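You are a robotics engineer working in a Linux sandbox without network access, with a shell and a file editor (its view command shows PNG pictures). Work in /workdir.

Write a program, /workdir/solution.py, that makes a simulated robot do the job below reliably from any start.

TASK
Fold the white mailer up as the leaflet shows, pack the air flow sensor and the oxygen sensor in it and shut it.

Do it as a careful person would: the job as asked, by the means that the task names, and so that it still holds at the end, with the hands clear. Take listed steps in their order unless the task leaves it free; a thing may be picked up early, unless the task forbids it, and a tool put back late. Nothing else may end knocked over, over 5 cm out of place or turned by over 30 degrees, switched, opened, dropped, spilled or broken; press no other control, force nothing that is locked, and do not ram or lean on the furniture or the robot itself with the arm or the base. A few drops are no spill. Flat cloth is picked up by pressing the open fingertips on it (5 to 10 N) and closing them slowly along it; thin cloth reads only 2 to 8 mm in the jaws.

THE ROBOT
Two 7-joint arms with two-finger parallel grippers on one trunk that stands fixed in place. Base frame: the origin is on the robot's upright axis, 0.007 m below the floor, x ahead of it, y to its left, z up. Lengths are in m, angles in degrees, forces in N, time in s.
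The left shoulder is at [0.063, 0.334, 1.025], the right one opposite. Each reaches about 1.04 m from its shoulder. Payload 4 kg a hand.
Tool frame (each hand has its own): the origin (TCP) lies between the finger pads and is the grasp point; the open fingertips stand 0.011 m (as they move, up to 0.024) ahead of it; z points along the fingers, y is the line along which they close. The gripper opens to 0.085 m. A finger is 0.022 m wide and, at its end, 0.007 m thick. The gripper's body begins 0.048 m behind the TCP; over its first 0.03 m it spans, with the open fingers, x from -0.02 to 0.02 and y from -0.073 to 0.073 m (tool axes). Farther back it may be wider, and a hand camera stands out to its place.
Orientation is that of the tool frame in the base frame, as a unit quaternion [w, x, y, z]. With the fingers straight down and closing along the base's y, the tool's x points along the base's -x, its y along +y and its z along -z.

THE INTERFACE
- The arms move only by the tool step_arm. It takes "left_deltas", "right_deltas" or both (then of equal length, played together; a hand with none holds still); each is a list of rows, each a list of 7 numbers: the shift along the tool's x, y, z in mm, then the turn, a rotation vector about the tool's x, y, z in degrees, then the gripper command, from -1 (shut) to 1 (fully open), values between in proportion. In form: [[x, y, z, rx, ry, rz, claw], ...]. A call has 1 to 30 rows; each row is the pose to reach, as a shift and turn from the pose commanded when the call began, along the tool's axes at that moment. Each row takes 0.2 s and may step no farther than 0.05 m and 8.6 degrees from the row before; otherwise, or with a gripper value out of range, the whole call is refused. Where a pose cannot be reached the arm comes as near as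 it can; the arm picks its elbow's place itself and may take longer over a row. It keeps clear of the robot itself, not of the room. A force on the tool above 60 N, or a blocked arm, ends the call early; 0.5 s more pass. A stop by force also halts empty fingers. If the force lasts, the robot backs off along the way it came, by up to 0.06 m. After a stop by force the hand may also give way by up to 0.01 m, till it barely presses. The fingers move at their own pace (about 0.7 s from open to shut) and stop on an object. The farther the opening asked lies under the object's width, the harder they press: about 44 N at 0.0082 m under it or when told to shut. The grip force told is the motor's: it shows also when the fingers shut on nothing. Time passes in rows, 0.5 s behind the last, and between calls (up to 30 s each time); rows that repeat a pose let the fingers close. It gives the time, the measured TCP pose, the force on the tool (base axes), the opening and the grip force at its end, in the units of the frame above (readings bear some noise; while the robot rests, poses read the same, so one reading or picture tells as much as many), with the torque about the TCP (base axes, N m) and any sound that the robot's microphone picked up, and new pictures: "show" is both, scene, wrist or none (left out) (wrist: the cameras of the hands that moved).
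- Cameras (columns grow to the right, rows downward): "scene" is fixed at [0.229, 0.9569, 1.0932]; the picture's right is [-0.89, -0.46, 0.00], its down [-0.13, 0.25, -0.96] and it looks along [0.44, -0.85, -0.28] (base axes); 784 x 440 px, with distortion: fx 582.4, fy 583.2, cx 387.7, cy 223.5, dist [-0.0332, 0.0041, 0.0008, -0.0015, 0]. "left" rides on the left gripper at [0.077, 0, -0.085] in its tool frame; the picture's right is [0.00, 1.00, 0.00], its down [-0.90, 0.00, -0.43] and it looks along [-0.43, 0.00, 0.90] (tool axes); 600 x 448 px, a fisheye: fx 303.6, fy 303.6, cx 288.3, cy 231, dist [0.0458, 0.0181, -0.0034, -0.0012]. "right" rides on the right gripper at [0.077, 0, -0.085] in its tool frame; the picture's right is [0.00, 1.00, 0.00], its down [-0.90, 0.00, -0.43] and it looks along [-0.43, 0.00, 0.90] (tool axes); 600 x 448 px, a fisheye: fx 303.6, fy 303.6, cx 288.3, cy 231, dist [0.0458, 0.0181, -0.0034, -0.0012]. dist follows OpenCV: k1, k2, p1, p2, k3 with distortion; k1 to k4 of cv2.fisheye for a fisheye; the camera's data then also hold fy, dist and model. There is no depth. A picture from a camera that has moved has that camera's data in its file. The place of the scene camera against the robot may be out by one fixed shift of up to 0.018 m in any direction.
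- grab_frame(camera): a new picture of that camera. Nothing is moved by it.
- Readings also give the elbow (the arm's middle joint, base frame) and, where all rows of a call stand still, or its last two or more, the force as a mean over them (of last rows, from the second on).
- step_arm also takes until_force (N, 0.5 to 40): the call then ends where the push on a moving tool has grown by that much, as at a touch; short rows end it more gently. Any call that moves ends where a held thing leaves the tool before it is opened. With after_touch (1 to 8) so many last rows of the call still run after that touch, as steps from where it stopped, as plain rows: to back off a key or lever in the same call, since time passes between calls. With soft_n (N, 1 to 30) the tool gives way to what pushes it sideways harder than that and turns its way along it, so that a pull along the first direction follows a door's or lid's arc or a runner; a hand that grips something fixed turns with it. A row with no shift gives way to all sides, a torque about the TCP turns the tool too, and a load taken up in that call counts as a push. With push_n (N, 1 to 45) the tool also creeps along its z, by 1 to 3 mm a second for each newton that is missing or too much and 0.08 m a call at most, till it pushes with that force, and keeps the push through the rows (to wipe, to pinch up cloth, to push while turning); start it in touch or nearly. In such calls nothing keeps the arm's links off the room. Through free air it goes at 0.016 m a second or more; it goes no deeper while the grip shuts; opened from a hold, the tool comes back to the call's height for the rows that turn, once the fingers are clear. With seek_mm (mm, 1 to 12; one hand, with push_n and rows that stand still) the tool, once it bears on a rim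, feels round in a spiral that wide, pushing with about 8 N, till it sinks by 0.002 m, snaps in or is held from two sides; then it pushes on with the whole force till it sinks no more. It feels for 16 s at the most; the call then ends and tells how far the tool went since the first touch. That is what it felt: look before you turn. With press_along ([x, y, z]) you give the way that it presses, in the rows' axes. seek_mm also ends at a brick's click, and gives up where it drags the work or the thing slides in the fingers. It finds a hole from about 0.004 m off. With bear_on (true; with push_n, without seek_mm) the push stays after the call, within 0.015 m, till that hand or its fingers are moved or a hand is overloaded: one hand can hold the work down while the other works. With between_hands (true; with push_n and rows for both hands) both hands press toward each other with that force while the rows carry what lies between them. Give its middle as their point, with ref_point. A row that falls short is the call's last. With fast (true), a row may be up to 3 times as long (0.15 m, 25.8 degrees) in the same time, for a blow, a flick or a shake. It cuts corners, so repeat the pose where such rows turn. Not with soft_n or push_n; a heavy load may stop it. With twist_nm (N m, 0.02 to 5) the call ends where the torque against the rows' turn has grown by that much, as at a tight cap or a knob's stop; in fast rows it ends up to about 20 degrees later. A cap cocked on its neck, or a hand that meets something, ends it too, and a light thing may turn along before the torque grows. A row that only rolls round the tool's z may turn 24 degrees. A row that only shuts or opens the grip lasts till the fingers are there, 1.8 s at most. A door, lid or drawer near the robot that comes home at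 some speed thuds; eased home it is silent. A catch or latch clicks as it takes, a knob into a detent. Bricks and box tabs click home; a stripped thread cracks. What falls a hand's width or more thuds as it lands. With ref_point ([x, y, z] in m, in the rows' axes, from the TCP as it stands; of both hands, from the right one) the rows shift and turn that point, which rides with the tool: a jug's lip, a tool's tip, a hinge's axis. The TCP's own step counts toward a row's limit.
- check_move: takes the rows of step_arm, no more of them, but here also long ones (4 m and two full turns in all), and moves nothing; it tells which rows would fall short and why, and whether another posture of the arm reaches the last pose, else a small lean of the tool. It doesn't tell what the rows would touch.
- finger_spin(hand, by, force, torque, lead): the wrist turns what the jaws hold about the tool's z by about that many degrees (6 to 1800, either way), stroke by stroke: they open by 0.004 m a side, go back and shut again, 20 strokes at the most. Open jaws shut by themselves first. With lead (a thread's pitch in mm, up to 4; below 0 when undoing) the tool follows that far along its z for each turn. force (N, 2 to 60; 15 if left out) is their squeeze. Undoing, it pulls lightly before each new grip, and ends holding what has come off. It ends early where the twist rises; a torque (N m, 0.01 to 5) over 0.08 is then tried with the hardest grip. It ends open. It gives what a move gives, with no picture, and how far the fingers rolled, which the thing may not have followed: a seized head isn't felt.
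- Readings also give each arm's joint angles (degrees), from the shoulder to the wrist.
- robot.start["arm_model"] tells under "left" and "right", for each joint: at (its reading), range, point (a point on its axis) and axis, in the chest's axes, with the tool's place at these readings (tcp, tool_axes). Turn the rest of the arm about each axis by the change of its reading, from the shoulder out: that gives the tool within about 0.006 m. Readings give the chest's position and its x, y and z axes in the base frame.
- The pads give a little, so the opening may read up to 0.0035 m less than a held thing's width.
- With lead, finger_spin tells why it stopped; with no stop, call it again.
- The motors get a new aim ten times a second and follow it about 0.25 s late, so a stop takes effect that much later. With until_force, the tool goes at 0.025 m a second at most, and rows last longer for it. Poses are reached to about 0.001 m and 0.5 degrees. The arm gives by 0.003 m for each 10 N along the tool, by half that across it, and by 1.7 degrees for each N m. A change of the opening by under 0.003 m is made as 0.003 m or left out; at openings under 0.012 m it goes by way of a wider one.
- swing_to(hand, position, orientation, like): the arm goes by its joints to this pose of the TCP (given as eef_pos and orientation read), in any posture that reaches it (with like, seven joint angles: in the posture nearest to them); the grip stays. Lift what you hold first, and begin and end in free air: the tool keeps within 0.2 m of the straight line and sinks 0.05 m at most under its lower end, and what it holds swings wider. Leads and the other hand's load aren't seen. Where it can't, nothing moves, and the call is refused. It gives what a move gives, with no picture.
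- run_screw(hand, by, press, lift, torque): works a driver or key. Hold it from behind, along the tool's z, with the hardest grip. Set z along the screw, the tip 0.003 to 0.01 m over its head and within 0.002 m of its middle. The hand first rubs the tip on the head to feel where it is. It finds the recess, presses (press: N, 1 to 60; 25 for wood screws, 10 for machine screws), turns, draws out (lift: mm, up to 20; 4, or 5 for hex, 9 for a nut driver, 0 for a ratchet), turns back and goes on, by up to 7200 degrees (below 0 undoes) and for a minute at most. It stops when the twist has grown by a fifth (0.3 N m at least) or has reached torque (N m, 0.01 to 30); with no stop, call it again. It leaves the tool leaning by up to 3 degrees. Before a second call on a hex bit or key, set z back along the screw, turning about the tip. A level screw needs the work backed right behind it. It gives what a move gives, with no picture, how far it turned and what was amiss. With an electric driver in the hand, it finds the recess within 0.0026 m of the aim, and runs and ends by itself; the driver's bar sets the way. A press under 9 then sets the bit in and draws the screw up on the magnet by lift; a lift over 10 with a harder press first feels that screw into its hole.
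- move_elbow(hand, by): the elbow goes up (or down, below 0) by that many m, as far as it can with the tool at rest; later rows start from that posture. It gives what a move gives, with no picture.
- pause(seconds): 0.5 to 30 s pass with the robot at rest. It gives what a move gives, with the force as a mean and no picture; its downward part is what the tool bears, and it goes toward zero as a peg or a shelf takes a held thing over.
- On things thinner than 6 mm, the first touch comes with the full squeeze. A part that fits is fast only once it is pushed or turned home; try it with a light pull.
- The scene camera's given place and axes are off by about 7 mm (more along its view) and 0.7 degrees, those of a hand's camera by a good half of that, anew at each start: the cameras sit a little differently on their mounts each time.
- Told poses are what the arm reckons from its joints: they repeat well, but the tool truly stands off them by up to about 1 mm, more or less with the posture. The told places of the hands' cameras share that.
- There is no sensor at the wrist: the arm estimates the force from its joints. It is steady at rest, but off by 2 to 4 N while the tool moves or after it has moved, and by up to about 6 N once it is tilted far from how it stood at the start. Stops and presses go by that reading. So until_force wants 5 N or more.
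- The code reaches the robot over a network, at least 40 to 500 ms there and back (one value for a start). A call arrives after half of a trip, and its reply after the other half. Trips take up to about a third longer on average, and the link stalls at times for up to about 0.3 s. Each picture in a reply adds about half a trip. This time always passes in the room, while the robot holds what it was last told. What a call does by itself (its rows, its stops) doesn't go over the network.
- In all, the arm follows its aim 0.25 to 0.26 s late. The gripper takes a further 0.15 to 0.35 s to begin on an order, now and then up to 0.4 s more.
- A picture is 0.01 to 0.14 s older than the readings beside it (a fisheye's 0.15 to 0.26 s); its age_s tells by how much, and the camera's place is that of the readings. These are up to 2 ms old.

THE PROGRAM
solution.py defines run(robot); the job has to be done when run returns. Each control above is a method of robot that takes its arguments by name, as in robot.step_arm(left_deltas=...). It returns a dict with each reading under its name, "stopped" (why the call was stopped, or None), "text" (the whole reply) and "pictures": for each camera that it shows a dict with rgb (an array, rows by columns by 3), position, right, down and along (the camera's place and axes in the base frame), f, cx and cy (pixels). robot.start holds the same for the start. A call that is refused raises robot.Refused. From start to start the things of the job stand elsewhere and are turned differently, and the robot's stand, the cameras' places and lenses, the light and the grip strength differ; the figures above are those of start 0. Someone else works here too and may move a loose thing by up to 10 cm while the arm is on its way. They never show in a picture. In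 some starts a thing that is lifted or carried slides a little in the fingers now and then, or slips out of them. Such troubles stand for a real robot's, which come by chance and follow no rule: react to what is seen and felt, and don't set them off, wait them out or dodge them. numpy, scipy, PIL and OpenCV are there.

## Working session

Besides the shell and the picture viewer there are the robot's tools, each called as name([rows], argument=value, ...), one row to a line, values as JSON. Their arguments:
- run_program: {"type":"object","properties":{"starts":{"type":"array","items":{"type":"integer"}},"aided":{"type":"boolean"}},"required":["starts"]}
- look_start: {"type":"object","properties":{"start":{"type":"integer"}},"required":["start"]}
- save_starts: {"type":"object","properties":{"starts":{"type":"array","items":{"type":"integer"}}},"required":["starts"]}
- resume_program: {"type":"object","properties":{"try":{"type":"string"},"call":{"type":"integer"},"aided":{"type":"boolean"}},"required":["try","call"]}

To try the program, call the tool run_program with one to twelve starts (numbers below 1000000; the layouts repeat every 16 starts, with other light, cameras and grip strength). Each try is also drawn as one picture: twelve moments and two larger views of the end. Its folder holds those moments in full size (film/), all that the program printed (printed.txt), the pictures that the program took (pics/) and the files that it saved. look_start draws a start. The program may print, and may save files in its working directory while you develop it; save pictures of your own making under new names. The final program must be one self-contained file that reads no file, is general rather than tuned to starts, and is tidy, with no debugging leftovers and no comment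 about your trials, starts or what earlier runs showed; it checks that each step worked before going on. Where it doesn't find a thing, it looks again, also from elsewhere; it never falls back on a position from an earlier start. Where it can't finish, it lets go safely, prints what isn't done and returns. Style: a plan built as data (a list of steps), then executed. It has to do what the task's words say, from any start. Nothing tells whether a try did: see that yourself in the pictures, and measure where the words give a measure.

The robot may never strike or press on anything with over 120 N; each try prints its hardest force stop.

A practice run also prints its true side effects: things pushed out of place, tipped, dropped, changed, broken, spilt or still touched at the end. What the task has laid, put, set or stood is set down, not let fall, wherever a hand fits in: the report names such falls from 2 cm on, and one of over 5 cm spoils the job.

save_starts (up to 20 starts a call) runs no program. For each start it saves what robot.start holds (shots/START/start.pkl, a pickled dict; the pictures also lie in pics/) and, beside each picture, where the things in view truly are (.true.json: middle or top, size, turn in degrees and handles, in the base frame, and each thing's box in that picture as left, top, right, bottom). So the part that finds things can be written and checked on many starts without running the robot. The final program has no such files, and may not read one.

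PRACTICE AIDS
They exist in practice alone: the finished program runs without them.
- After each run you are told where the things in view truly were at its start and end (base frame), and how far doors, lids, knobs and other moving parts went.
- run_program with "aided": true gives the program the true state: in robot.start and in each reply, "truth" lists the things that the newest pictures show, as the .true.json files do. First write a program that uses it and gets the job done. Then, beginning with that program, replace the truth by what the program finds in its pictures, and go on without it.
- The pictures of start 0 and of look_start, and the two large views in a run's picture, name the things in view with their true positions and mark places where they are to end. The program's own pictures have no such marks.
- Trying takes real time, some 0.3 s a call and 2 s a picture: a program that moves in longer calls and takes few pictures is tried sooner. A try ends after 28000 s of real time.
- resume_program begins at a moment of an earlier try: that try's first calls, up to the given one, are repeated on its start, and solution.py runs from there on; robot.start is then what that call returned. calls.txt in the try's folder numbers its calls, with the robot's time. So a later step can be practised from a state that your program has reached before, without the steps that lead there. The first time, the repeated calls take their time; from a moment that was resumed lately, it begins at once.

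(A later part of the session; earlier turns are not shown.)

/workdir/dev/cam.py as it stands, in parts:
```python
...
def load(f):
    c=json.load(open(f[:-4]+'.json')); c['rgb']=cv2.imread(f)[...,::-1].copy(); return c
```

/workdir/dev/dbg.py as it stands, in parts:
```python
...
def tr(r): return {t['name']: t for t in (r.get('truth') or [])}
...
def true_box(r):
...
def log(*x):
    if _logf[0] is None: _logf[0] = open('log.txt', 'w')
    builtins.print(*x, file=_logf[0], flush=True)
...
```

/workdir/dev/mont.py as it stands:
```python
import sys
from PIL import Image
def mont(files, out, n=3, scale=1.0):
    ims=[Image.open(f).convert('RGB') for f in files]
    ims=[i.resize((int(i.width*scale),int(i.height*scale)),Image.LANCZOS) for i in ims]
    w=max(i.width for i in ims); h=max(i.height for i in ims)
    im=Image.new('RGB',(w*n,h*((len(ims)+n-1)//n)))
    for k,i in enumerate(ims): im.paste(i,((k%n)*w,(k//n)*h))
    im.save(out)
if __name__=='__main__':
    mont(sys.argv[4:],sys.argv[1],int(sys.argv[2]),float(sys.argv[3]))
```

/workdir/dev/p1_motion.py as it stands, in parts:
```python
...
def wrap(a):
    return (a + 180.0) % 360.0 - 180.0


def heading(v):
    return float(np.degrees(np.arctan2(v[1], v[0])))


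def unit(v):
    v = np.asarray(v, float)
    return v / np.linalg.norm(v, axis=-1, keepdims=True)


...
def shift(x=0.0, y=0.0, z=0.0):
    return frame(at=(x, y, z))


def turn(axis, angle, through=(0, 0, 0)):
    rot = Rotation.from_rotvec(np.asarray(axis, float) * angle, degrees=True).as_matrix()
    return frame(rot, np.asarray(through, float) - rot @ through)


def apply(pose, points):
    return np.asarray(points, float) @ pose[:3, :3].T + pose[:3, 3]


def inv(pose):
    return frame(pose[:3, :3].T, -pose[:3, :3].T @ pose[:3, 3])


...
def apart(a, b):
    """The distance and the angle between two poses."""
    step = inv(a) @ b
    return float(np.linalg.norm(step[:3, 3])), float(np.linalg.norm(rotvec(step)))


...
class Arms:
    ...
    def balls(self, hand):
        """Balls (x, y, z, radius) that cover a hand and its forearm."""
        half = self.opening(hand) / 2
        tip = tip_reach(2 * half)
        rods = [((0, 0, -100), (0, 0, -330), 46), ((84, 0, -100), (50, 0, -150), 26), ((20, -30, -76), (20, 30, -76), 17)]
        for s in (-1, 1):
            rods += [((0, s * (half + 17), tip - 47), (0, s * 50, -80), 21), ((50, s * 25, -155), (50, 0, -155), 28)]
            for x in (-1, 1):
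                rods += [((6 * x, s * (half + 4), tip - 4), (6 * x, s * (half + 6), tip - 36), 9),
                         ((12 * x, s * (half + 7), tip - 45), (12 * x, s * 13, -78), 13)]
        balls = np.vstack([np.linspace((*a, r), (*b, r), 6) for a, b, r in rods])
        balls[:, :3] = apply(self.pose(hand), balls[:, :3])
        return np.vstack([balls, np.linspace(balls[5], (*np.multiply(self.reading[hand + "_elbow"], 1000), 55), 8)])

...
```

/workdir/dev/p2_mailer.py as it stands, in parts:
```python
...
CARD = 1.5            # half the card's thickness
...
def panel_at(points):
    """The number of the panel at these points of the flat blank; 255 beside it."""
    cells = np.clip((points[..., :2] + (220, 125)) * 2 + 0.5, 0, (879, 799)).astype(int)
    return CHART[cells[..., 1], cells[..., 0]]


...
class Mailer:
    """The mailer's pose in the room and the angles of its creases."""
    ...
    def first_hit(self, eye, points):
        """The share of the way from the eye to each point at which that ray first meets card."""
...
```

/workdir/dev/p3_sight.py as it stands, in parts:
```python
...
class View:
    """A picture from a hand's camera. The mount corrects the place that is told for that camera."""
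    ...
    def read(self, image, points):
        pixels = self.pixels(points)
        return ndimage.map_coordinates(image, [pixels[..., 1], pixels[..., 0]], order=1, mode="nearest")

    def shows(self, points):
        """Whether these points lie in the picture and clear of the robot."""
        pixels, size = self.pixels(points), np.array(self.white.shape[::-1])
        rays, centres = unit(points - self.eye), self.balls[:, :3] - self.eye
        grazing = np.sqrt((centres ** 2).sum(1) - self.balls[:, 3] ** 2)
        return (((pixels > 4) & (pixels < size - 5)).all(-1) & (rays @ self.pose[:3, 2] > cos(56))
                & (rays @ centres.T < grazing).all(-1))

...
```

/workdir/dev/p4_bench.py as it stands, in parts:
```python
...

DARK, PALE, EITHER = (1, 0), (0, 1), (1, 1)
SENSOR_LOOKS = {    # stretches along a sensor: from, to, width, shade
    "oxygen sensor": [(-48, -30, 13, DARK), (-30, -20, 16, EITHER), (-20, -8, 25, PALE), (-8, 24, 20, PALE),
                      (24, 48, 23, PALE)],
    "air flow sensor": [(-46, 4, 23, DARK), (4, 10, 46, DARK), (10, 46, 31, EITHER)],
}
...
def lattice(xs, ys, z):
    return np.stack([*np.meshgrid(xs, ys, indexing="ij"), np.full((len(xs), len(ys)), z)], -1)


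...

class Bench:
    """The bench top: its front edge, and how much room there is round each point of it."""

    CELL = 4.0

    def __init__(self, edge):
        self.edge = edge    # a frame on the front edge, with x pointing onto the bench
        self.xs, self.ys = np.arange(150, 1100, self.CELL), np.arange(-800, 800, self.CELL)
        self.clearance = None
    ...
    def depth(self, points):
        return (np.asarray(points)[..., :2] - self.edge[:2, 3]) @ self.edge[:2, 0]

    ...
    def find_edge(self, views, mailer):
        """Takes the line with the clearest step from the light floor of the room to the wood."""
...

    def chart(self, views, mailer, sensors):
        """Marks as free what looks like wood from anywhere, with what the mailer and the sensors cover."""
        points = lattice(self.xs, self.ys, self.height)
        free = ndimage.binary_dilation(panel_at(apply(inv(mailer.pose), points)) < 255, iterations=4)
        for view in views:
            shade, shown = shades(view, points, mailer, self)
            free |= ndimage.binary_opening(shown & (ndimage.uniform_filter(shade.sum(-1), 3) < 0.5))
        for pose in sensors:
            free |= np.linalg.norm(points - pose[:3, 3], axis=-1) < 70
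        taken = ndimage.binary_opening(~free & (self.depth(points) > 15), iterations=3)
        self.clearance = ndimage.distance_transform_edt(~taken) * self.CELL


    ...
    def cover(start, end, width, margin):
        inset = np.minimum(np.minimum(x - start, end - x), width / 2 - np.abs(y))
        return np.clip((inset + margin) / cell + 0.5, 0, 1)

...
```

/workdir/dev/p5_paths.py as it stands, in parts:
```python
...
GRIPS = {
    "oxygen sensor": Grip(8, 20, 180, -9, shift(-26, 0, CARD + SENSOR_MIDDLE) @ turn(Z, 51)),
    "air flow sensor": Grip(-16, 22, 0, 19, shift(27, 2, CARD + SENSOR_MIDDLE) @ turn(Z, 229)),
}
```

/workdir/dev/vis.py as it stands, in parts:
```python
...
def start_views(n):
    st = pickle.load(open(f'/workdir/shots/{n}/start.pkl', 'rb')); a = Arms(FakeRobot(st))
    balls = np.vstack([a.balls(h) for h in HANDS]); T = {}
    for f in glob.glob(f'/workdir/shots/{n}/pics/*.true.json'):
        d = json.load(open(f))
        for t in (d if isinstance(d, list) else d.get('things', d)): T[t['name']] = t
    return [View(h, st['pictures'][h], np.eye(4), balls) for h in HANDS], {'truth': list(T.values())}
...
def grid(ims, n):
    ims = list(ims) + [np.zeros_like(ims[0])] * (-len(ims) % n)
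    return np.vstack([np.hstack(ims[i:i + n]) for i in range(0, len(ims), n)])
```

View /workdir/tmp/m.png

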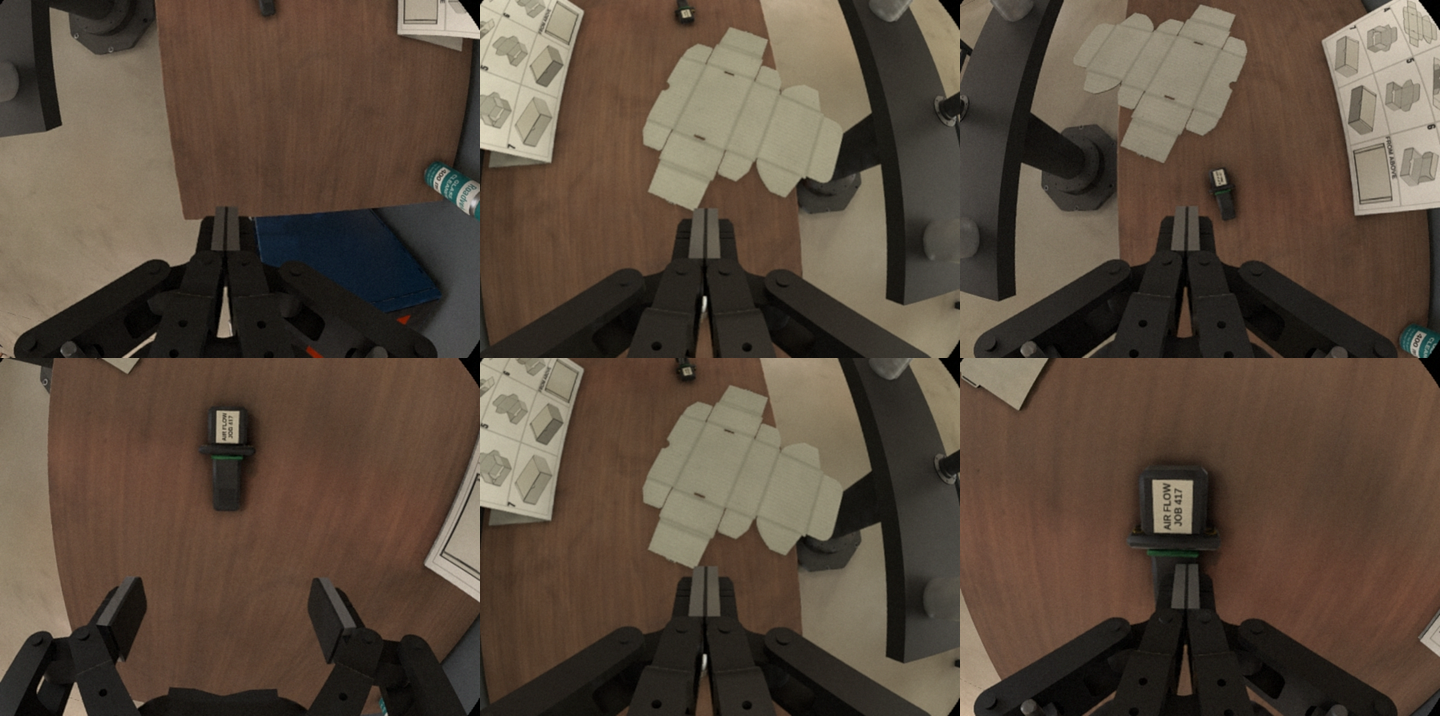

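```bash
cd /workdir && python3 dev/mont.py tmp/m.png 3 0.8 $(ls runs/029_start1/pics/*.png | grep -v 000_ | head -9)
```

```text
(no output)
```

View /workdir/tmp/m.png

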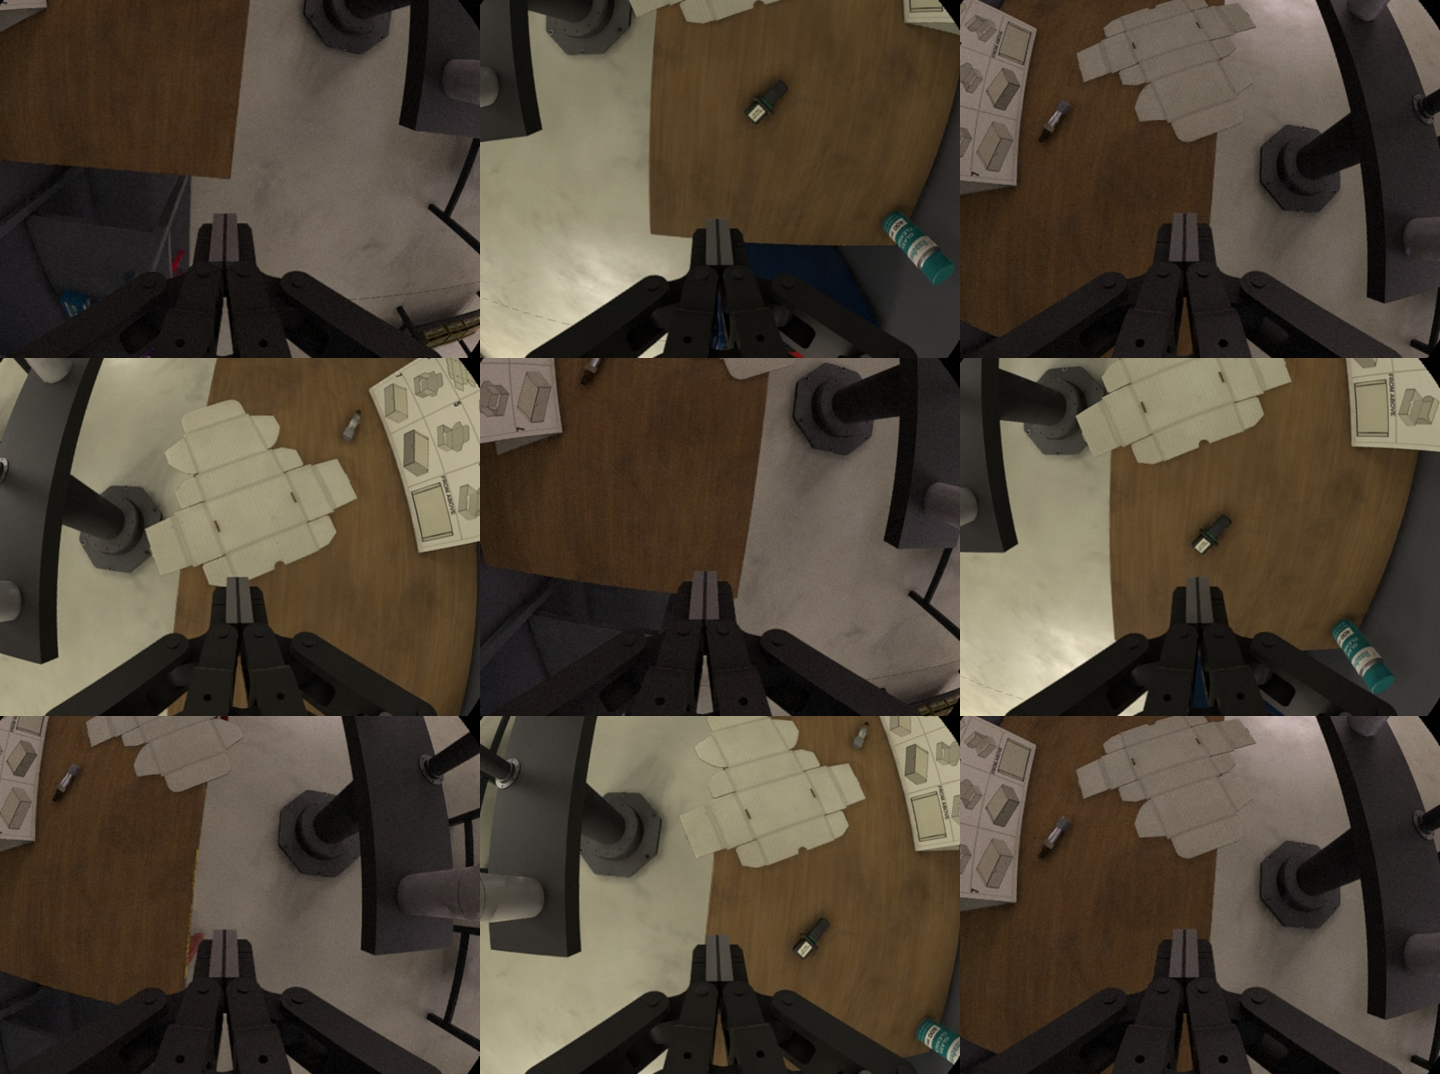

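```bash
cd /workdir && cat >> dev/vis.py <<'E'
def load_snap(f, mounts=None):
    d = pickle.load(open(f, 'rb'))
    d['V'] = [View(h, {**p, 'rgb': cv2.imdecode(p['rgb'], 1)}, m if mounts is None else mounts[h], b) for h, p, m, b in d['views']]
    return d
E
cat > tmp/t1.py <<'E'
exec(open('/workdir/dev/vis.py').read())
ims={n:[] for n in GRIPS}
def add(views,truth):
    T=tr(truth)
    for n in GRIPS:
        if n not in T: continue
        P=shift(*np.multiply(T[n]['centre'],1000))@turn(Z,T[n]['yaw'])
        pts=apply(P,lattice(np.arange(-70,71),np.arange(-40,41),0))
        for v in views:
            if v.shows(pts).mean()>0.9:
                c=np.stack([v.read(v.colour[...,k],pts) for k in (2,1,0)],-1); c=c*130/np.median(c[...,2])
                ims[n].append(np.uint8(np.clip(c,0,255)))
for n in range(16): add(*start_views(n))
for f in sorted(glob.glob('/workdir/runs/029_*/v00[1-5].pkl')):
    d=load_snap(f); add(d['V'],d['truth'])
print({n:len(v) for n,v in ims.items()})
cv2.imwrite('/workdir/tmp/m.png',np.vstack([grid(v[:38],19) for v in ims.values()]))
E
python3 tmp/t1.py
```

```text
{'oxygen sensor': 28, 'air flow sensor': 29}
```

View /workdir/tmp/m.png

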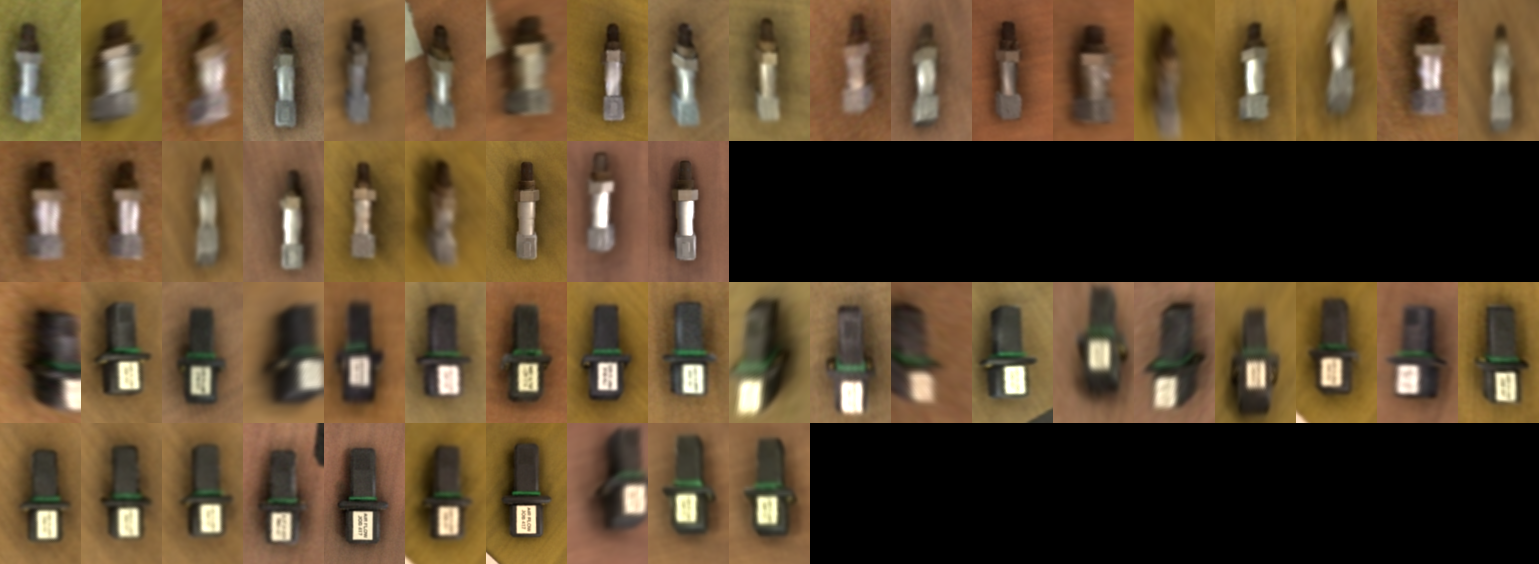

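```bash
cd /workdir && cat > tmp/t2.py <<'E'
exec(open('/workdir/dev/vis.py').read())
ims={n:[] for n in GRIPS}
def add(views,truth):
    T=tr(truth)
    for n in GRIPS:
        if n not in T: continue
        P=shift(*np.multiply(T[n]['centre'],1000))@turn(Z,T[n]['yaw'])
        pts=apply(P,lattice(np.arange(-60,60,.25),np.arange(-35,35,.25),0))
        for v in views:
            if v.shows(pts).mean()>0.7:
                c=np.stack([v.read(v.colour[...,k],pts) for k in (2,1,0)],-1); c=c*150/np.median(c[...,2])
                c=np.uint8(np.clip(c,0,255)); c[::40,:8]=255; c[:8,20::40]=255; c[240,:20]=255; c[:20,140]=255
                ims[n].append(c); print(n,T[n]['centre'],T[n].get('size'),apply(inv(P),v.eye))
for f in ['029_start13/v003','029_start13/v004','029_start4/v003','029_start11/v003','029_start11/v004']:
    d=load_snap(f'/workdir/runs/{f}.pkl'); add(d['V'][-1:],d['truth']); print(d['edge'][2,3])
cv2.imwrite('/workdir/tmp/m.png',np.hstack([i for v in ims.values() for i in v]))
E
python3 tmp/t2.py
```

```text
oxygen sensor [0.637, 0.16, 0.743] [0.096, 0.025, 0.022] [-37.9  -3.7 208.6]
732.1425727957269
air flow sensor [0.546, -0.469, 0.741] [0.092, 0.048, 0.019] [ 23.8   2.1 203.1]
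732.1425727957269
oxygen sensor [0.742, 0.478, 0.754] [0.096, 0.025, 0.022] [-31.3  -2.6 203.4]
745.2734947739365
air flow sensor [0.637, -0.221, 0.75] [0.092, 0.048, 0.019] [ 25.4  -4.8 219.9]
747.3832321716534
747.3832321716534
```

View /workdir/tmp/m.png

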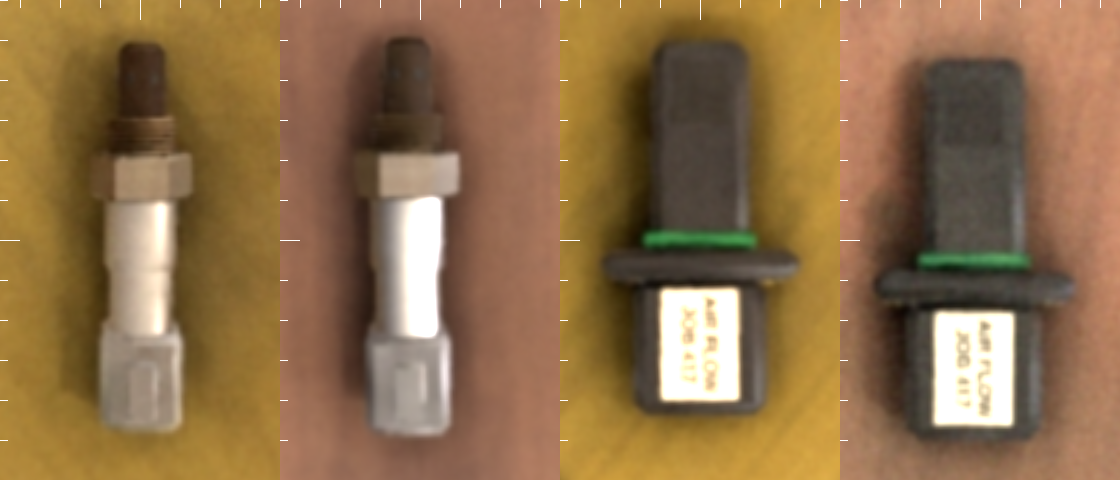

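```bash
cd /workdir && cp dev/p4_bench.py dev/old/p4_bench_v1.py && python3 - <<'E'
s=open('dev/p4_bench.py').read()
a=s.index("DARK, PALE, EITHER"); b=s.index("class Bench:")
s=s[:a]+'''SENSOR_LOOKS = {    # stretches along a sensor: from, to, width, and how much lighter and bluer than wood
    "oxygen sensor": [(-48, -30, 12, -0.9, 0.5), (-30, -21, 18, -0.7, 0.3), (-21, -10, 25, -0.1, 0.6),
                      (-10, 24, 19, -0.2, 0.7), (-10, 24, 10, 0.3, 1), (24, 48, 21, -0.1, 1)],
    "air flow sensor": [(-46, 6, 24, -0.9, 1), (6, 14, 46, -0.9, 1), (14, 46, 32, -0.9, 1), (15, 43, 20, 0.5, 0.8)],
}
SENSOR_MIDDLE = 11.0    # above what it lies on


def lattice(xs, ys, z):
    return np.stack([*np.meshgrid(xs, ys, indexing="ij"), np.full((len(xs), len(ys)), z)], -1)


def tones(view, points):
    """How light and how blue these points look, both as logarithms."""
    red, blue = (np.log(view.read(view.colour[..., c], points) + 6) for c in (0, 2))
    return np.stack([red, blue - red], -1)


'''+s[b:]
a=s.index("    def chart(self")
s=s[:a]+'''    def scan(self, view, mailer, height):
        """A lattice so high over the bench, with where it is seen beside the mailer and where it looks like wood."""
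        points = lattice(self.xs, self.ys, self.height + height)
        covered = np.isfinite(mailer.first_hit(view.eye, points.reshape(-1, 3))).reshape(points.shape[:2])
        shown = view.shows(points) & ~ndimage.binary_dilation(covered) & (self.depth(points) > 5)
        sample = shown & (self.depth(points) < 400) & (np.abs(points[..., 1]) < 520)
        if not sample.any():
            return points, sample, sample
        tone = cv2.blur(tones(view, points), (3, 3))
        return points, shown, shown & (np.abs(tone - np.median(tone[sample], axis=0)) < (0.6, 0.17)).all(-1)

    def chart(self, views, mailer, sensors):
        """Marks as free what looks like wood from anywhere, with what the mailer and the sensors cover."""
        points = lattice(self.xs, self.ys, self.height)
        free = ndimage.binary_dilation(panel_at(apply(inv(mailer.pose), points)) < 255, iterations=4)
        for view in views:
            free |= ndimage.binary_opening(self.scan(view, mailer, 0)[2])
        for pose in sensors:
            free |= np.linalg.norm(points - pose[:3, 3], axis=-1) < 70
        taken = ndimage.binary_opening(~free & (self.depth(points) > 15), iterations=3)
        self.clearance = ndimage.distance_transform_edt(~taken) * self.CELL


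def sensor_stencil(name, yaw, cell):
    """The tones of a sensor that lies at this yaw, and the window round it in which they count."""
    span = np.arange(-(66 // cell), 66 // cell + 1) * cell
    x, y, _ = np.moveaxis(apply(turn(Z, -yaw), lattice(span, span, 0)), -1, 0)
    stencil, window = np.zeros((*x.shape, 2)), np.zeros(x.shape)
    for start, end, width, *tone in SENSOR_LOOKS[name]:
        inset = np.minimum(np.minimum(x - start, end - x), width / 2 - np.abs(y))
        stencil += (tone - stencil) * np.clip(inset / (2 * cell) + 0.5, 0, 1)[..., None]
        window = np.maximum(window, inset > -12)
    return np.float32(stencil), np.float32(window / window.sum())


def match_sensor(name, tone, shown, cell, yaws):
    """For each yaw and each cell of a lattice, how well its tones correlate with a sensor that lies there."""
    scores = []
    seen = np.float32(shown)
    for yaw in yaws:
        stencil, window = sensor_stencil(name, yaw, cell)

        def total(image, weights=1.0):
            return cv2.filter2D(seen * image, -1, window * weights, borderType=cv2.BORDER_CONSTANT)

        share, score = total(1.0) + 1e-4, 0
        for image, model, grain in zip(np.moveaxis(tone, -1, 0), np.moveaxis(stencil, -1, 0), (0.12, 0.06)):
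            image_mean, model_mean = total(image) / share, total(1.0, model) / share
            image_spread = np.maximum(total(image ** 2) / share - image_mean ** 2, 0) + grain ** 2
            model_spread = (window * model ** 2).sum() - (window * model).sum() ** 2
            score += (total(image, model) - share * image_mean * model_mean) / np.sqrt(image_spread * model_spread) / 2
        scores.append(score)
    return np.array(scores)


def refine_sensor(name, view, pose, mailer):
    """The sensor's exact pose near a rough one, and how well it matches."""
    points = lattice(*pose[:2, 3:] + np.arange(-78, 79, 1.5), pose[2, 3])
    bare = np.isinf(mailer.first_hit(view.eye, points.reshape(-1, 3))).reshape(points.shape[:2])
    yaws = heading(pose[:, 0]) + np.arange(-12, 13, 1.5)
    scores = match_sensor(name, tones(view, points), view.shows(points) & bare, 1.5, yaws)
    k, i, j = np.unravel_index(scores.argmax(), scores.shape)
    return shift(*points[i, j]) @ turn(Z, yaws[k]), scores.max()


def find_sensors(names, views, mailer, bench):
    """The poses of those of these sensors that are seen on the bench."""
    yaws, offers = np.arange(0, 360, 15), []
    for view in views:
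        points, shown, wood = bench.scan(view, mailer, SENSOR_MIDDLE)
        amid_wood = cv2.blur(np.float32(wood), (35, 35)) > 0.65 * cv2.blur(np.float32(shown), (35, 35)) + 0.01
        for name in names:
            scores = match_sensor(name, tones(view, points), shown, bench.CELL, yaws)
            best = scores.max(0) * amid_wood
            for i, j in np.argwhere((best == ndimage.maximum_filter(best, 21)) & (best > 0.42)):
                pose = shift(*points[i, j]) @ turn(Z, yaws[scores[:, i, j].argmax()])
                offers.append((best[i, j] * unit(view.eye - points[i, j])[2] ** 0.3, name, pose, view))
    find_sensors.offers = offers
    choices = [[a] for a in offers] + [[a, b] for a in offers for b in offers if a[1] != b[1] and apart(a[2], b[2])[0] > 45]
    best = max(choices, key=lambda choice: sum(score - 0.35 for score, *_ in choice), default=[])
    return {name: refine_sensor(name, view, pose, mailer)[0] for _, name, pose, view in best}
'''
open('dev/p4_bench.py','w').write(s)
E
cat > tmp/t3.py <<'E'
exec(open('/workdir/dev/vis.py').read())
from multiprocessing import Pool
cv2.setNumThreads(1)
def one(a):
    if isinstance(a,int):
        V,truth=start_views(a); m=Mailer(true_box(truth)); b=Bench(shift(z=m.pose[2,3]-CARD)); b.find_edge(V,m); tag=str(a)
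    else:
        d=load_snap(a); V,truth=d['V'],d['truth']; tag=a[14:]
        s=pickle.load(open(a.rsplit('/',1)[0]+'/state1.pkl','rb')); b=Bench(s['bench'][0]); m=Mailer(*(d['mailer'] or s['mailer']))
    t=time.time(); x=find_sensors(GRIPS,V,m,b); T=tr(truth); o=f'{tag} {time.time()-t:.1f}s'
    for n in GRIPS:
        c=np.multiply(T[n]['centre'],1000) if n in T else np.zeros(3)
        good=[s for s,k,p,v in find_sensors.offers if k==n and np.linalg.norm(p[:3,3]-c)<30]; bad=[s for s,k,p,v in find_sensors.offers if k==n and np.linalg.norm(p[:3,3]-c)>=30]
        o+=f" | {n[:3]} vis{sum(v.shows(c[None])[0] for v in V)} {max(good,default=0):.2f}/{max(bad,default=0):.2f}"
        if n in x: o+=f" {((x[n][:3,3]-c)@x[n][:3,:3])[:2]} {wrap(heading(x[n][:,0])-T[n]['yaw']) if n in T else 0:.0f}"
    return o
A=(list(range(16)) if 'starts' in sys.argv else [])+sorted(f for p in sys.argv[1:] for f in glob.glob('/workdir/runs/'+p))
print('\n'.join(Pool(8).map(one,A)))
E
nproc; python3 tmp/t3.py starts '029_*/v00[1-4].pkl'
```

```text
2
0 17.6s | oxy vis2 0.67/0.42 [  2.4 -12.9] -1 | air vis1 0.42/0.52 [-2.7 22.2] -50
1 17.5s | oxy vis1 0.51/0.00 [-0.3  9.2] 8 | air vis2 0.65/0.38 [-5.2  1. ] 6
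2 17.3s | oxy vis2 0.72/0.48 [6.3 1.9] -2 | air vis1 0.81/0.46 [ 1.6 -0.8] -2
3 17.4s | oxy vis2 0.75/0.50 [ 1.2 -6.7] -0 | air vis2 0.71/0.54 [-2.1 -5.2] -0
4 16.7s | oxy vis1 0.46/0.00 [-8.7  4.7] -2 | air vis1 0.35/0.41
5 16.7s | oxy vis0 0.00/0.42 | air vis1 0.72/0.35 [-1.8 -2.3] 5
6 17.4s | oxy vis2 0.61/0.45 [ 5.5 -4.6] 0 | air vis1 0.75/0.42 [-0.2 -1. ] 2
7 17.4s | oxy vis1 0.78/0.45 [1.4 5.3] -0 | air vis1 0.82/0.50 [-0.3 -1.8] 2
8 18.5s | oxy vis2 0.69/0.00 [ 3.  -2.8] 1 | air vis1 0.79/0.47 [-3.5  0.1] 4
9 18.4s | oxy vis1 0.60/0.00 [-0.6 -2.5] 0 | air vis2 0.59/0.37 [ 9.7 -0. ] 1
10 17.8s | oxy vis1 0.59/0.00 [-6.5  6.5] -2 | air vis2 0.65/0.45 [-1.2 -5.3] 8
11 17.9s | oxy vis1 0.62/0.44 [ 1.4 -6.4] 0 | air vis2 0.57/0.42 [3.8 2.6] -8
12 17.1s | oxy vis2 0.71/0.00 [ 0.5 -4. ] 2 | air vis0 0.00/0.53
13 17.6s | oxy vis1 0.52/0.44 [10.3 -8.3] 2 | air vis2 0.81/0.44 [-6.6 -2.5] -3
14 17.8s | oxy vis2 0.42/0.39 [-0.5  6.7] 3 | air vis2 0.62/0.42 [-0.4  0.5] -9
15 17.9s | oxy vis2 0.70/0.00 [ 0.2 -2.5] -2 | air vis1 0.77/0.47 [2.5 3. ] 4
029_start1/v001.pkl 17.6s | oxy vis0 0.00/0.45 | air vis1 0.81/0.00 [2.4 4.1] 2
029_start1/v002.pkl 17.7s | oxy vis2 0.64/0.00 [-4.4 10.1] 4 | air vis0 0.00/0.39
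029_start1/v003.pkl 17.3s | oxy vis1 0.00/0.44 | air vis1 0.80/0.00 [-1.1  4.3] 2
029_start1/v004.pkl 18.5s | oxy vis2 0.61/0.43 [-1.3  4.4] 4 | air vis1 0.76/0.42 [-2.1  3.4] 4
029_start11/v001.pkl 18.7s | oxy vis1 0.68/0.00 [7.1 8.9] -2 | air vis0 0.00/0.41 [-185.3  506. ] 109
029_start11/v002.pkl 17.5s | oxy vis0 0.00/0.42 | air vis2 0.80/0.38 [ 2.5 -0.1] -0
029_start11/v003.pkl 9.0s | oxy vis0 0.00/0.00 | air vis1 0.81/0.00 [ 3.2 -1.8] -0
029_start11/v004.pkl 17.4s | oxy vis0 0.00/0.00 | air vis2 0.44/0.40 [ 2.5 -2.2] 1
029_start13/v001.pkl 17.7s | oxy vis0 0.00/0.43 | air vis1 0.78/0.38 [-1.2  0.8] 2
029_start13/v002.pkl 14.1s | oxy vis2 0.72/0.00 [-1.4 -0.7] -0 | air vis0 0.00/0.46
029_start13/v003.pkl 9.4s | oxy vis1 0.72/0.00 [-0.3  0.4] 1 | air vis0 0.00/0.49
029_start13/v004.pkl 9.2s | oxy vis0 0.00/0.42 | air vis1 0.79/0.00 [-2.1 -0.4] 0
029_start4/v001.pkl 13.6s | oxy vis1 0.62/0.00 [-9.1 -4.3] 1 | air vis0 0.00/0.43 [-709.8 -474.7] 78
029_start4/v002.pkl 13.2s | oxy vis0 0.00/0.43 | air vis2 0.70/0.00 [-8.9  1.4] -2
029_start4/v003.pkl 9.0s | oxy vis1 0.64/0.00 [-1.3 -2.3] 2 | air vis0 0.00/0.00
029_start4/v004.pkl 12.7s | oxy vis1 0.54/0.45 [-0.7 -1.4] 0 | air vis1 0.71/0.00 [-7.4  1.7] -2
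```

```bash
cd /workdir && python3 - <<'E'
s=open('dev/p4_bench.py').read()
a=s.index("def sensor_stencil")
s=s[:a]+'''def sensor_stencil(name, yaw, cell):
    """The tones of a sensor that lies at this yaw, the window in which they count, and a ring round that."""
    span = np.arange(-(72 // cell), 72 // cell + 1) * cell
    x, y, _ = np.moveaxis(apply(turn(Z, -yaw), lattice(span, span, 0)), -1, 0)
    stencil, outset = np.zeros((*x.shape, 2)), np.inf
    for start, end, width, *tone in SENSOR_LOOKS[name]:
        inset = np.minimum(np.minimum(x - start, end - x), width / 2 - np.abs(y))
        stencil += (tone - stencil) * np.clip(inset / (cell + 2) + 0.5, 0, 1)[..., None]
        outset = np.minimum(outset, -inset)
    return np.float32(stencil), *(np.float32(part / part.sum()) for part in (outset < 16, np.abs(outset - 18) < 6))


def match_sensor(name, view, points, mailer, wood, yaws):
    """The best matches of a sensor on a lattice, as (score, pose): tones that correlate with it, amid plain wood."""
    def total(image, weights):
        return cv2.filter2D(np.float32(image), -1, weights, borderType=cv2.BORDER_CONSTANT)

    cell = np.linalg.norm(points[1, 0] - points[0, 0])
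    tone = (tones(view, points) - wood) * in_sight(view, points, mailer)[..., None]
    scores = []
    for yaw in yaws:
        stencil, window, ring = sensor_stencil(name, yaw, cell)
        score = -total((np.abs(tone) > WOOD_RANGE).any(-1), ring)
        for image, model, grain in zip(np.moveaxis(tone, -1, 0), np.moveaxis(stencil, -1, 0), (0.12, 0.05)):
            model = model - (window * model).sum()
            spread = total(image ** 2, window) - total(image, window) ** 2 + grain ** 2
            score += total(image, window * model) / np.sqrt(spread * (window * model ** 2).sum()) / 2
        scores.append(score)
    best, turned = np.max(scores, axis=0), np.argmax(scores, axis=0)
    peaks = np.argwhere((best == ndimage.maximum_filter(best, int(120 / cell))) & (best > 0.3))
    return [(best[i, j], shift(*points[i, j]) @ turn(Z, yaws[turned[i, j]])) for i, j in peaks]


def find_sensors(names, views, mailer, bench):
    """The poses of those of these sensors that are seen on the bench."""
    points = lattice(np.arange(380, 1000, 5), np.arange(-750, 750, 5), bench.height + SENSOR_MIDDLE)
    offers = []
    for view in views:
        match = partial(match_sensor, view=view, mailer=mailer, wood=bench.tone(view, mailer))
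        offers += [(score * unit(view.eye - pose[:3, 3])[2] ** 0.3 - 0.3, name, pose, match)
                   for name in names for score, pose in match(name, points=points, yaws=np.arange(0, 360, 15))]
    find_sensors.offers = offers
    choices = [[a] for a in offers] + [[a, b] for a in offers for b in offers if a[1] != b[1] and apart(a[2], b[2])[0] > 50]
    found = {}
    for _, name, pose, match in max([[]] + choices, key=lambda choice: sum(score for score, *_ in choice)):
        patch = lattice(*pose[:2, 3:] + np.arange(-84, 85, 1.5), pose[2, 3])
        closer = match(name, points=patch, yaws=heading(pose[:, 0]) + np.arange(-12, 13, 1.5))
        found[name] = max(closer + [(0, pose)], key=lambda pair: pair[0])[1]
    return found
'''
a=s.index("    def scan(self"); b=s.index("    def chart(self")
s=s[:a]+'''    def tone(self, view, mailer):
        """The tones of the wood in this view."""
        points = apply(self.edge, lattice(np.arange(10, 420, 8), np.arange(-600, 600, 8), 0))
        shown = in_sight(view, points, mailer)
        return np.median(tones(view, points[shown]), axis=0) if shown.any() else np.zeros(2)

'''+s[b:]
s=s.replace('''            free |= ndimage.binary_opening(self.scan(view, mailer, 0)[2])
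''','''            wooden = np.abs(cv2.blur(tones(view, points), (3, 3)) - self.tone(view, mailer)) < WOOD_RANGE
            free |= ndimage.binary_opening(wooden.all(-1) & in_sight(view, points, mailer))
''')
s=s.replace('''class Bench:''','''def in_sight(view, points, mailer):
    """Where on a lattice neither the robot nor the mailer is in the way."""
    shown, covered = view.shows(points), np.zeros(points.shape[:2], bool)
    covered[shown] = np.isfinite(mailer.first_hit(view.eye, points[shown]))
    return shown & ~ndimage.binary_dilation(covered)


class Bench:''')
s=s.replace("SENSOR_MIDDLE = 11.0    # above what it lies on\n","SENSOR_MIDDLE = 11.0    # above what it lies on\nWOOD_RANGE = (0.6, 0.17)\n")
open('dev/p4_bench.py','w').write(s)
t=open('tmp/t3.py').read().replace('Pool(8)','Pool(2)').replace('[s for s,','[s+.3 for s,'); open('tmp/t3.py','w').write(t)
E
export OMP_NUM_THREADS=1 OPENBLAS_NUM_THREADS=1; python3 tmp/t3.py starts '029_*/v00[1-4].pkl'
```

```text
0 2.1s | oxy vis2 0.66/0.39 [  2.1 -13.3] -1 | air vis1 0.51/0.55 [-1.  20.9] -48
1 2.1s | oxy vis1 0.51/0.39 [0.2 4.7] 2 | air vis2 0.70/0.48 [-3.8  1. ] 7
2 2.2s | oxy vis2 0.71/0.49 [7.2 2.3] -2 | air vis1 0.83/0.50 [ 2.2 -1.1] 0
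3 2.1s | oxy vis2 0.75/0.49 [ 0.7 -6.9] -0 | air vis2 0.70/0.58 [-2.1 -5.2] -0
4 2.1s | oxy vis1 0.51/0.42 [-7.4  5.8] 0 | air vis1 0.38/0.47 [241.3 -16.7] -54
5 2.1s | oxy vis0 0.34/0.42 [ 325. -410.] 94 | air vis1 0.72/0.43 [-1.2 -2.6] 5
6 2.2s | oxy vis2 0.64/0.47 [ 5.7 -4.5] 2 | air vis1 0.77/0.48 [-1.1 -0.3] 2
7 2.2s | oxy vis1 0.80/0.47 [1.9 5.2] -0 | air vis1 0.80/0.53 [-1.4 -2.2] 2
8 2.1s | oxy vis2 0.68/0.41 [ 2.9 -3.5] 1 | air vis1 0.78/0.50 [-3.5  1.1] 4
9 2.1s | oxy vis1 0.61/0.36 [-1.2 -2.9] 2 | air vis2 0.59/0.44 [8.5 0.1] 1
10 2.1s | oxy vis1 0.60/0.37 [-6.3  6.1] -2 | air vis2 0.67/0.47 [-1.  -5.7] 8
11 2.0s | oxy vis1 0.64/0.43 [ 1.7 -5.8] 0 | air vis2 0.57/0.45 [3.3 3.8] -10
12 2.0s | oxy vis2 0.70/0.37 [ 0.6 -4.5] 2 | air vis0 0.00/0.57 [214.4 164.9] 23
13 2.0s | oxy vis1 0.51/0.44 [13.  -8.1] 4 | air vis2 0.81/0.54 [-6.6 -2.5] -3
14 2.0s | oxy vis2 0.53/0.43 [2.8 7.5] 4 | air vis2 0.63/0.42 [-0.5  0.1] -8
15 2.0s | oxy vis2 0.72/0.40 [-0.4 -2.2] -2 | air vis1 0.77/0.46 [3.  2.5] 4
029_start1/v001.pkl 2.1s | oxy vis0 0.00/0.49 [ -56. -814.] 122 | air vis1 0.82/0.37 [2.4 4.1] 2
029_start1/v002.pkl 2.0s | oxy vis2 0.62/0.42 [-4.6  9.5] 4 | air vis0 0.00/0.48 [709.8 670.4] 163
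029_start1/v003.pkl 2.0s | oxy vis1 0.48/0.48 [-2.2  1.6] 0 | air vis1 0.80/0.44 [-2.2  4.1] 2
029_start1/v004.pkl 2.1s | oxy vis2 0.60/0.46 [-1.6  3.7] 2 | air vis1 0.77/0.45 [-3.2  3.2] 4
029_start11/v001.pkl 2.0s | oxy vis1 0.66/0.39 [8.3 9.5] -3 | air vis0 0.00/0.46 [ 26.7 -32.1] -118
029_start11/v002.pkl 2.0s | oxy vis0 0.00/0.46 [152.   69.4] -2 | air vis2 0.80/0.54 [ 3.  -0.2] -0
029_start11/v003.pkl 1.0s | oxy vis0 0.00/0.41 | air vis1 0.79/0.27 [ 3.5 -2.5] 1
029_start11/v004.pkl 2.0s | oxy vis0 0.00/0.37 [590.8 163.9] 0 | air vis2 0.44/0.47 [462. 234.] -14
029_start13/v001.pkl 2.0s | oxy vis0 0.00/0.47 [ 435. -242.] -137 | air vis1 0.79/0.58 [-1.1  0.2] 3
029_start13/v002.pkl 2.0s | oxy vis2 0.69/0.38 [-1.1 -1. ] -0 | air vis0 0.00/0.52 [784.8 754.1] -100
029_start13/v003.pkl 1.0s | oxy vis1 0.74/0.29 [-0.3  0.4] 1 | air vis0 0.00/0.53
029_start13/v004.pkl 1.2s | oxy vis0 0.00/0.44 [  -71. -1085.] -50 | air vis1 0.79/0.45 [-3.2 -0.3] 0
029_start4/v001.pkl 2.0s | oxy vis1 0.60/0.38 [-10.2  -4.7] 1 | air vis0 0.00/0.62 [789.2 396.7] -96
029_start4/v002.pkl 1.9s | oxy vis0 0.00/0.44 [-29.3 106.3] 122 | air vis2 0.70/0.43 [-9.   1.9] -2
029_start4/v003.pkl 0.9s | oxy vis1 0.66/0.00 [-1.4 -2.8] 2 | air vis0 0.00/0.42
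029_start4/v004.pkl 2.0s | oxy vis1 0.58/0.46 [-1.2 -1.4] 1 | air vis1 0.72/0.42 [-6.8  0.8] -2
```

```bash
cd /workdir && cat > tmp/t4.py <<'E'
exec(open('/workdir/dev/vis.py').read())
ims=[]
for a in sys.argv[1:]:
    a='/workdir/runs/'+a; d=load_snap(a); V,truth=d['V'],d['truth']
    s=pickle.load(open(a.rsplit('/',1)[0]+'/state1.pkl','rb')); b=Bench(s['bench'][0]); m=Mailer(*(d['mailer'] or s['mailer']))
    points = lattice(np.arange(380, 1000, 5), np.arange(-750, 750, 5), b.height + SENSOR_MIDDLE)
    for v in V:
        find_sensors(GRIPS,[v],m,b)
        t=(tones(v,points)-b.tone(v,m))*in_sight(v,points,m)[...,None]
        im=np.uint8(np.clip(128+np.stack([t[...,0]*100+t[...,1]*200,t[...,0]*100,t[...,0]*100],-1),0,255)); im=cv2.resize(im,None,fx=2,fy=2)
        for sc,n,p,_ in find_sensors.offers:
            c=(int((p[1,3]+750)*.4),int((p[0,3]-380)*.4)); cv2.circle(im,c,22,(0,255,0) if n[0]=='o' else (0,0,255)); cv2.putText(im,f'{sc+.3:.2f}',(c[0]+22,c[1]+(12 if n[0]=='o' else 0)),0,.4,(0,255,0) if n[0]=='o' else (0,0,255))
        ims.append(im)
cv2.imwrite('/workdir/tmp/m.png',grid(ims,2))
E
python3 tmp/t4.py 029_start1/v001.pkl 029_start1/v003.pkl 029_start11/v002.pkl 029_start13/v001.pkl
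```

```text
(no output)
```

View /workdir/tmp/m.png

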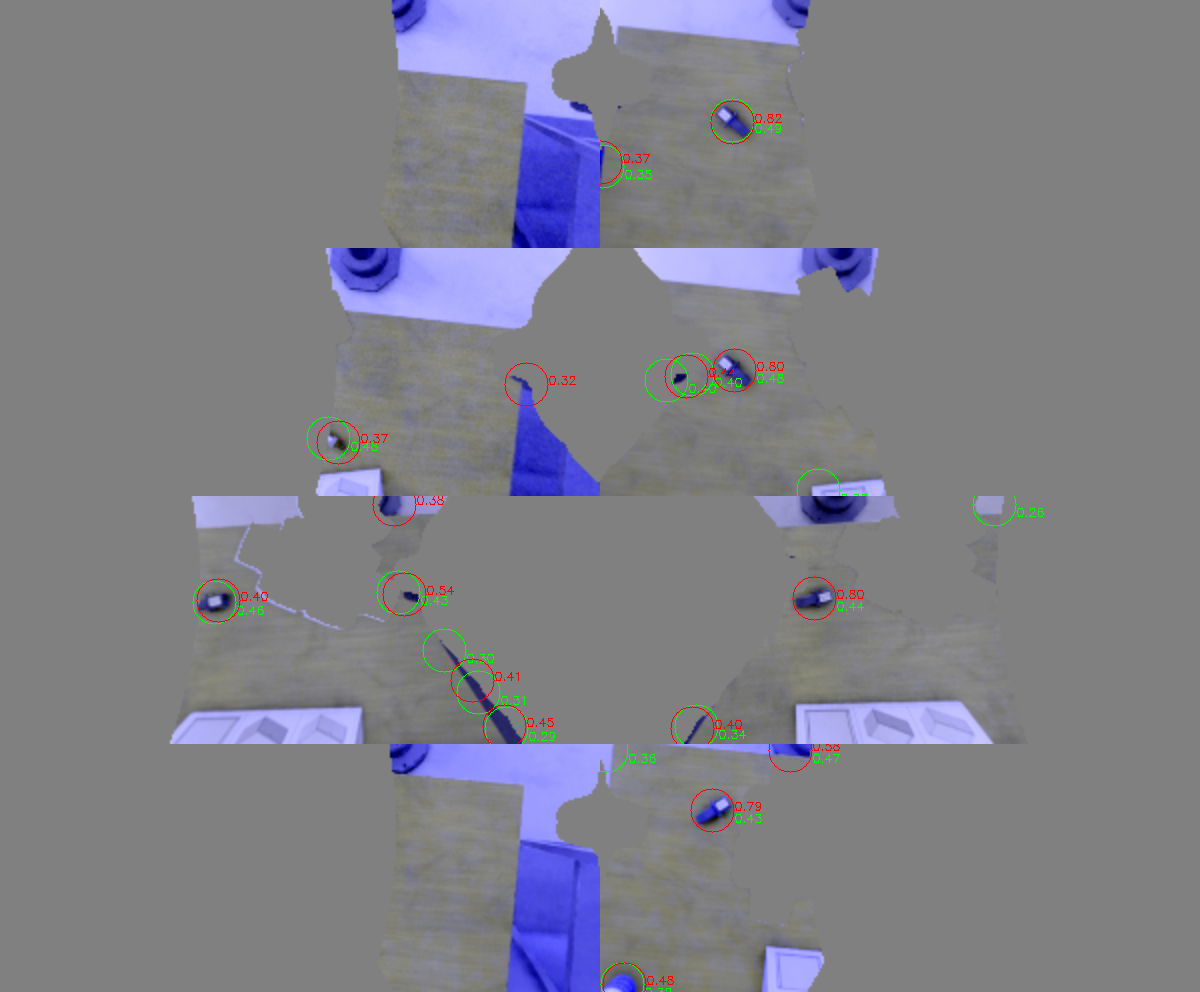

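```bash
cd /workdir && python3 - <<'E'
s=open('dev/p4_bench.py').read()
s=s.replace('''    tone = (tones(view, points) - wood) * in_sight(view, points, mailer)[..., None]
''','''    shown = in_sight(view, points, mailer)
    tone = (tones(view, points) - wood) * shown[..., None]
''').replace('''score = -total((np.abs(tone) > WOOD_RANGE).any(-1), ring)''','''score = total(shown, window) - 1 - total((np.abs(tone) > WOOD_RANGE).any(-1), ring)''')
s=s.replace('''    find_sensors.offers = offers
''','''    find_sensors.offers = offers
    offers = [a for a in offers if not any(b[0] > a[0] + 0.12 and apart(a[2], b[2])[0] < 50 for b in offers)]
''')
open('dev/p4_bench.py','w').write(s)
s=open('dev/p1_motion.py').read()
s=s.replace("tip - 36), 9)","tip - 36), 11)").replace("-78), 13)]","-78), 15)]").replace("(*b, r), 6) for","(*b, r), 7) for").replace("balls[5],","balls[6],")
open('dev/p1_motion.py','w').write(s)
E
export OMP_NUM_THREADS=1 OPENBLAS_NUM_THREADS=1; python3 tmp/t3.py '029_*/v00[1-4].pkl'
```

```text
029_start1/v001.pkl 1.9s | oxy vis0 0.00/0.49 | air vis1 0.82/0.00 [2.4 4.1] 2
029_start1/v002.pkl 1.9s | oxy vis2 0.62/0.00 [-4.6  9.5] 4 | air vis0 0.00/0.41
029_start1/v003.pkl 2.0s | oxy vis1 0.00/0.48 | air vis1 0.80/0.00 [-2.2  4.1] 2
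029_start1/v004.pkl 2.1s | oxy vis2 0.60/0.46 [-1.6  3.7] 2 | air vis1 0.77/0.42 [-3.2  3.2] 4
029_start11/v001.pkl 1.9s | oxy vis1 0.66/0.00 [8.3 9.5] -3 | air vis0 0.00/0.42
029_start11/v002.pkl 1.9s | oxy vis0 0.00/0.43 | air vis2 0.79/0.00 [ 3.  -0.2] -0
029_start11/v003.pkl 1.1s | oxy vis0 0.00/0.41 | air vis1 0.79/0.00 [ 3.5 -2.5] 1
029_start11/v004.pkl 1.9s | oxy vis0 0.00/0.00 | air vis2 0.00/0.38 [-47.5  -0.8] 174
029_start13/v001.pkl 2.0s | oxy vis0 0.00/0.43 | air vis1 0.79/0.29 [-1.1  0.2] 3
029_start13/v002.pkl 2.0s | oxy vis2 0.69/0.00 [-1.1 -1. ] -0 | air vis0 0.00/0.50
029_start13/v003.pkl 1.1s | oxy vis1 0.74/0.00 [-0.3  0.4] 1 | air vis0 0.00/0.53
029_start13/v004.pkl 1.1s | oxy vis0 0.00/0.44 | air vis1 0.79/0.00 [-3.2 -0.3] 0
029_start4/v001.pkl 2.2s | oxy vis1 0.60/0.00 [-10.2  -4.7] 1 | air vis0 0.00/0.39 [-748.3 -414.3] 83
029_start4/v002.pkl 2.1s | oxy vis0 0.00/0.44 | air vis2 0.70/0.00 [-9.   1.9] -2
029_start4/v003.pkl 1.2s | oxy vis1 0.66/0.00 [-1.4 -2.8] 2 | air vis0 0.00/0.42
029_start4/v004.pkl 2.4s | oxy vis1 0.51/0.46 [-1.2 -1.4] 1 | air vis1 0.72/0.34 [-6.8  0.8] -2
```

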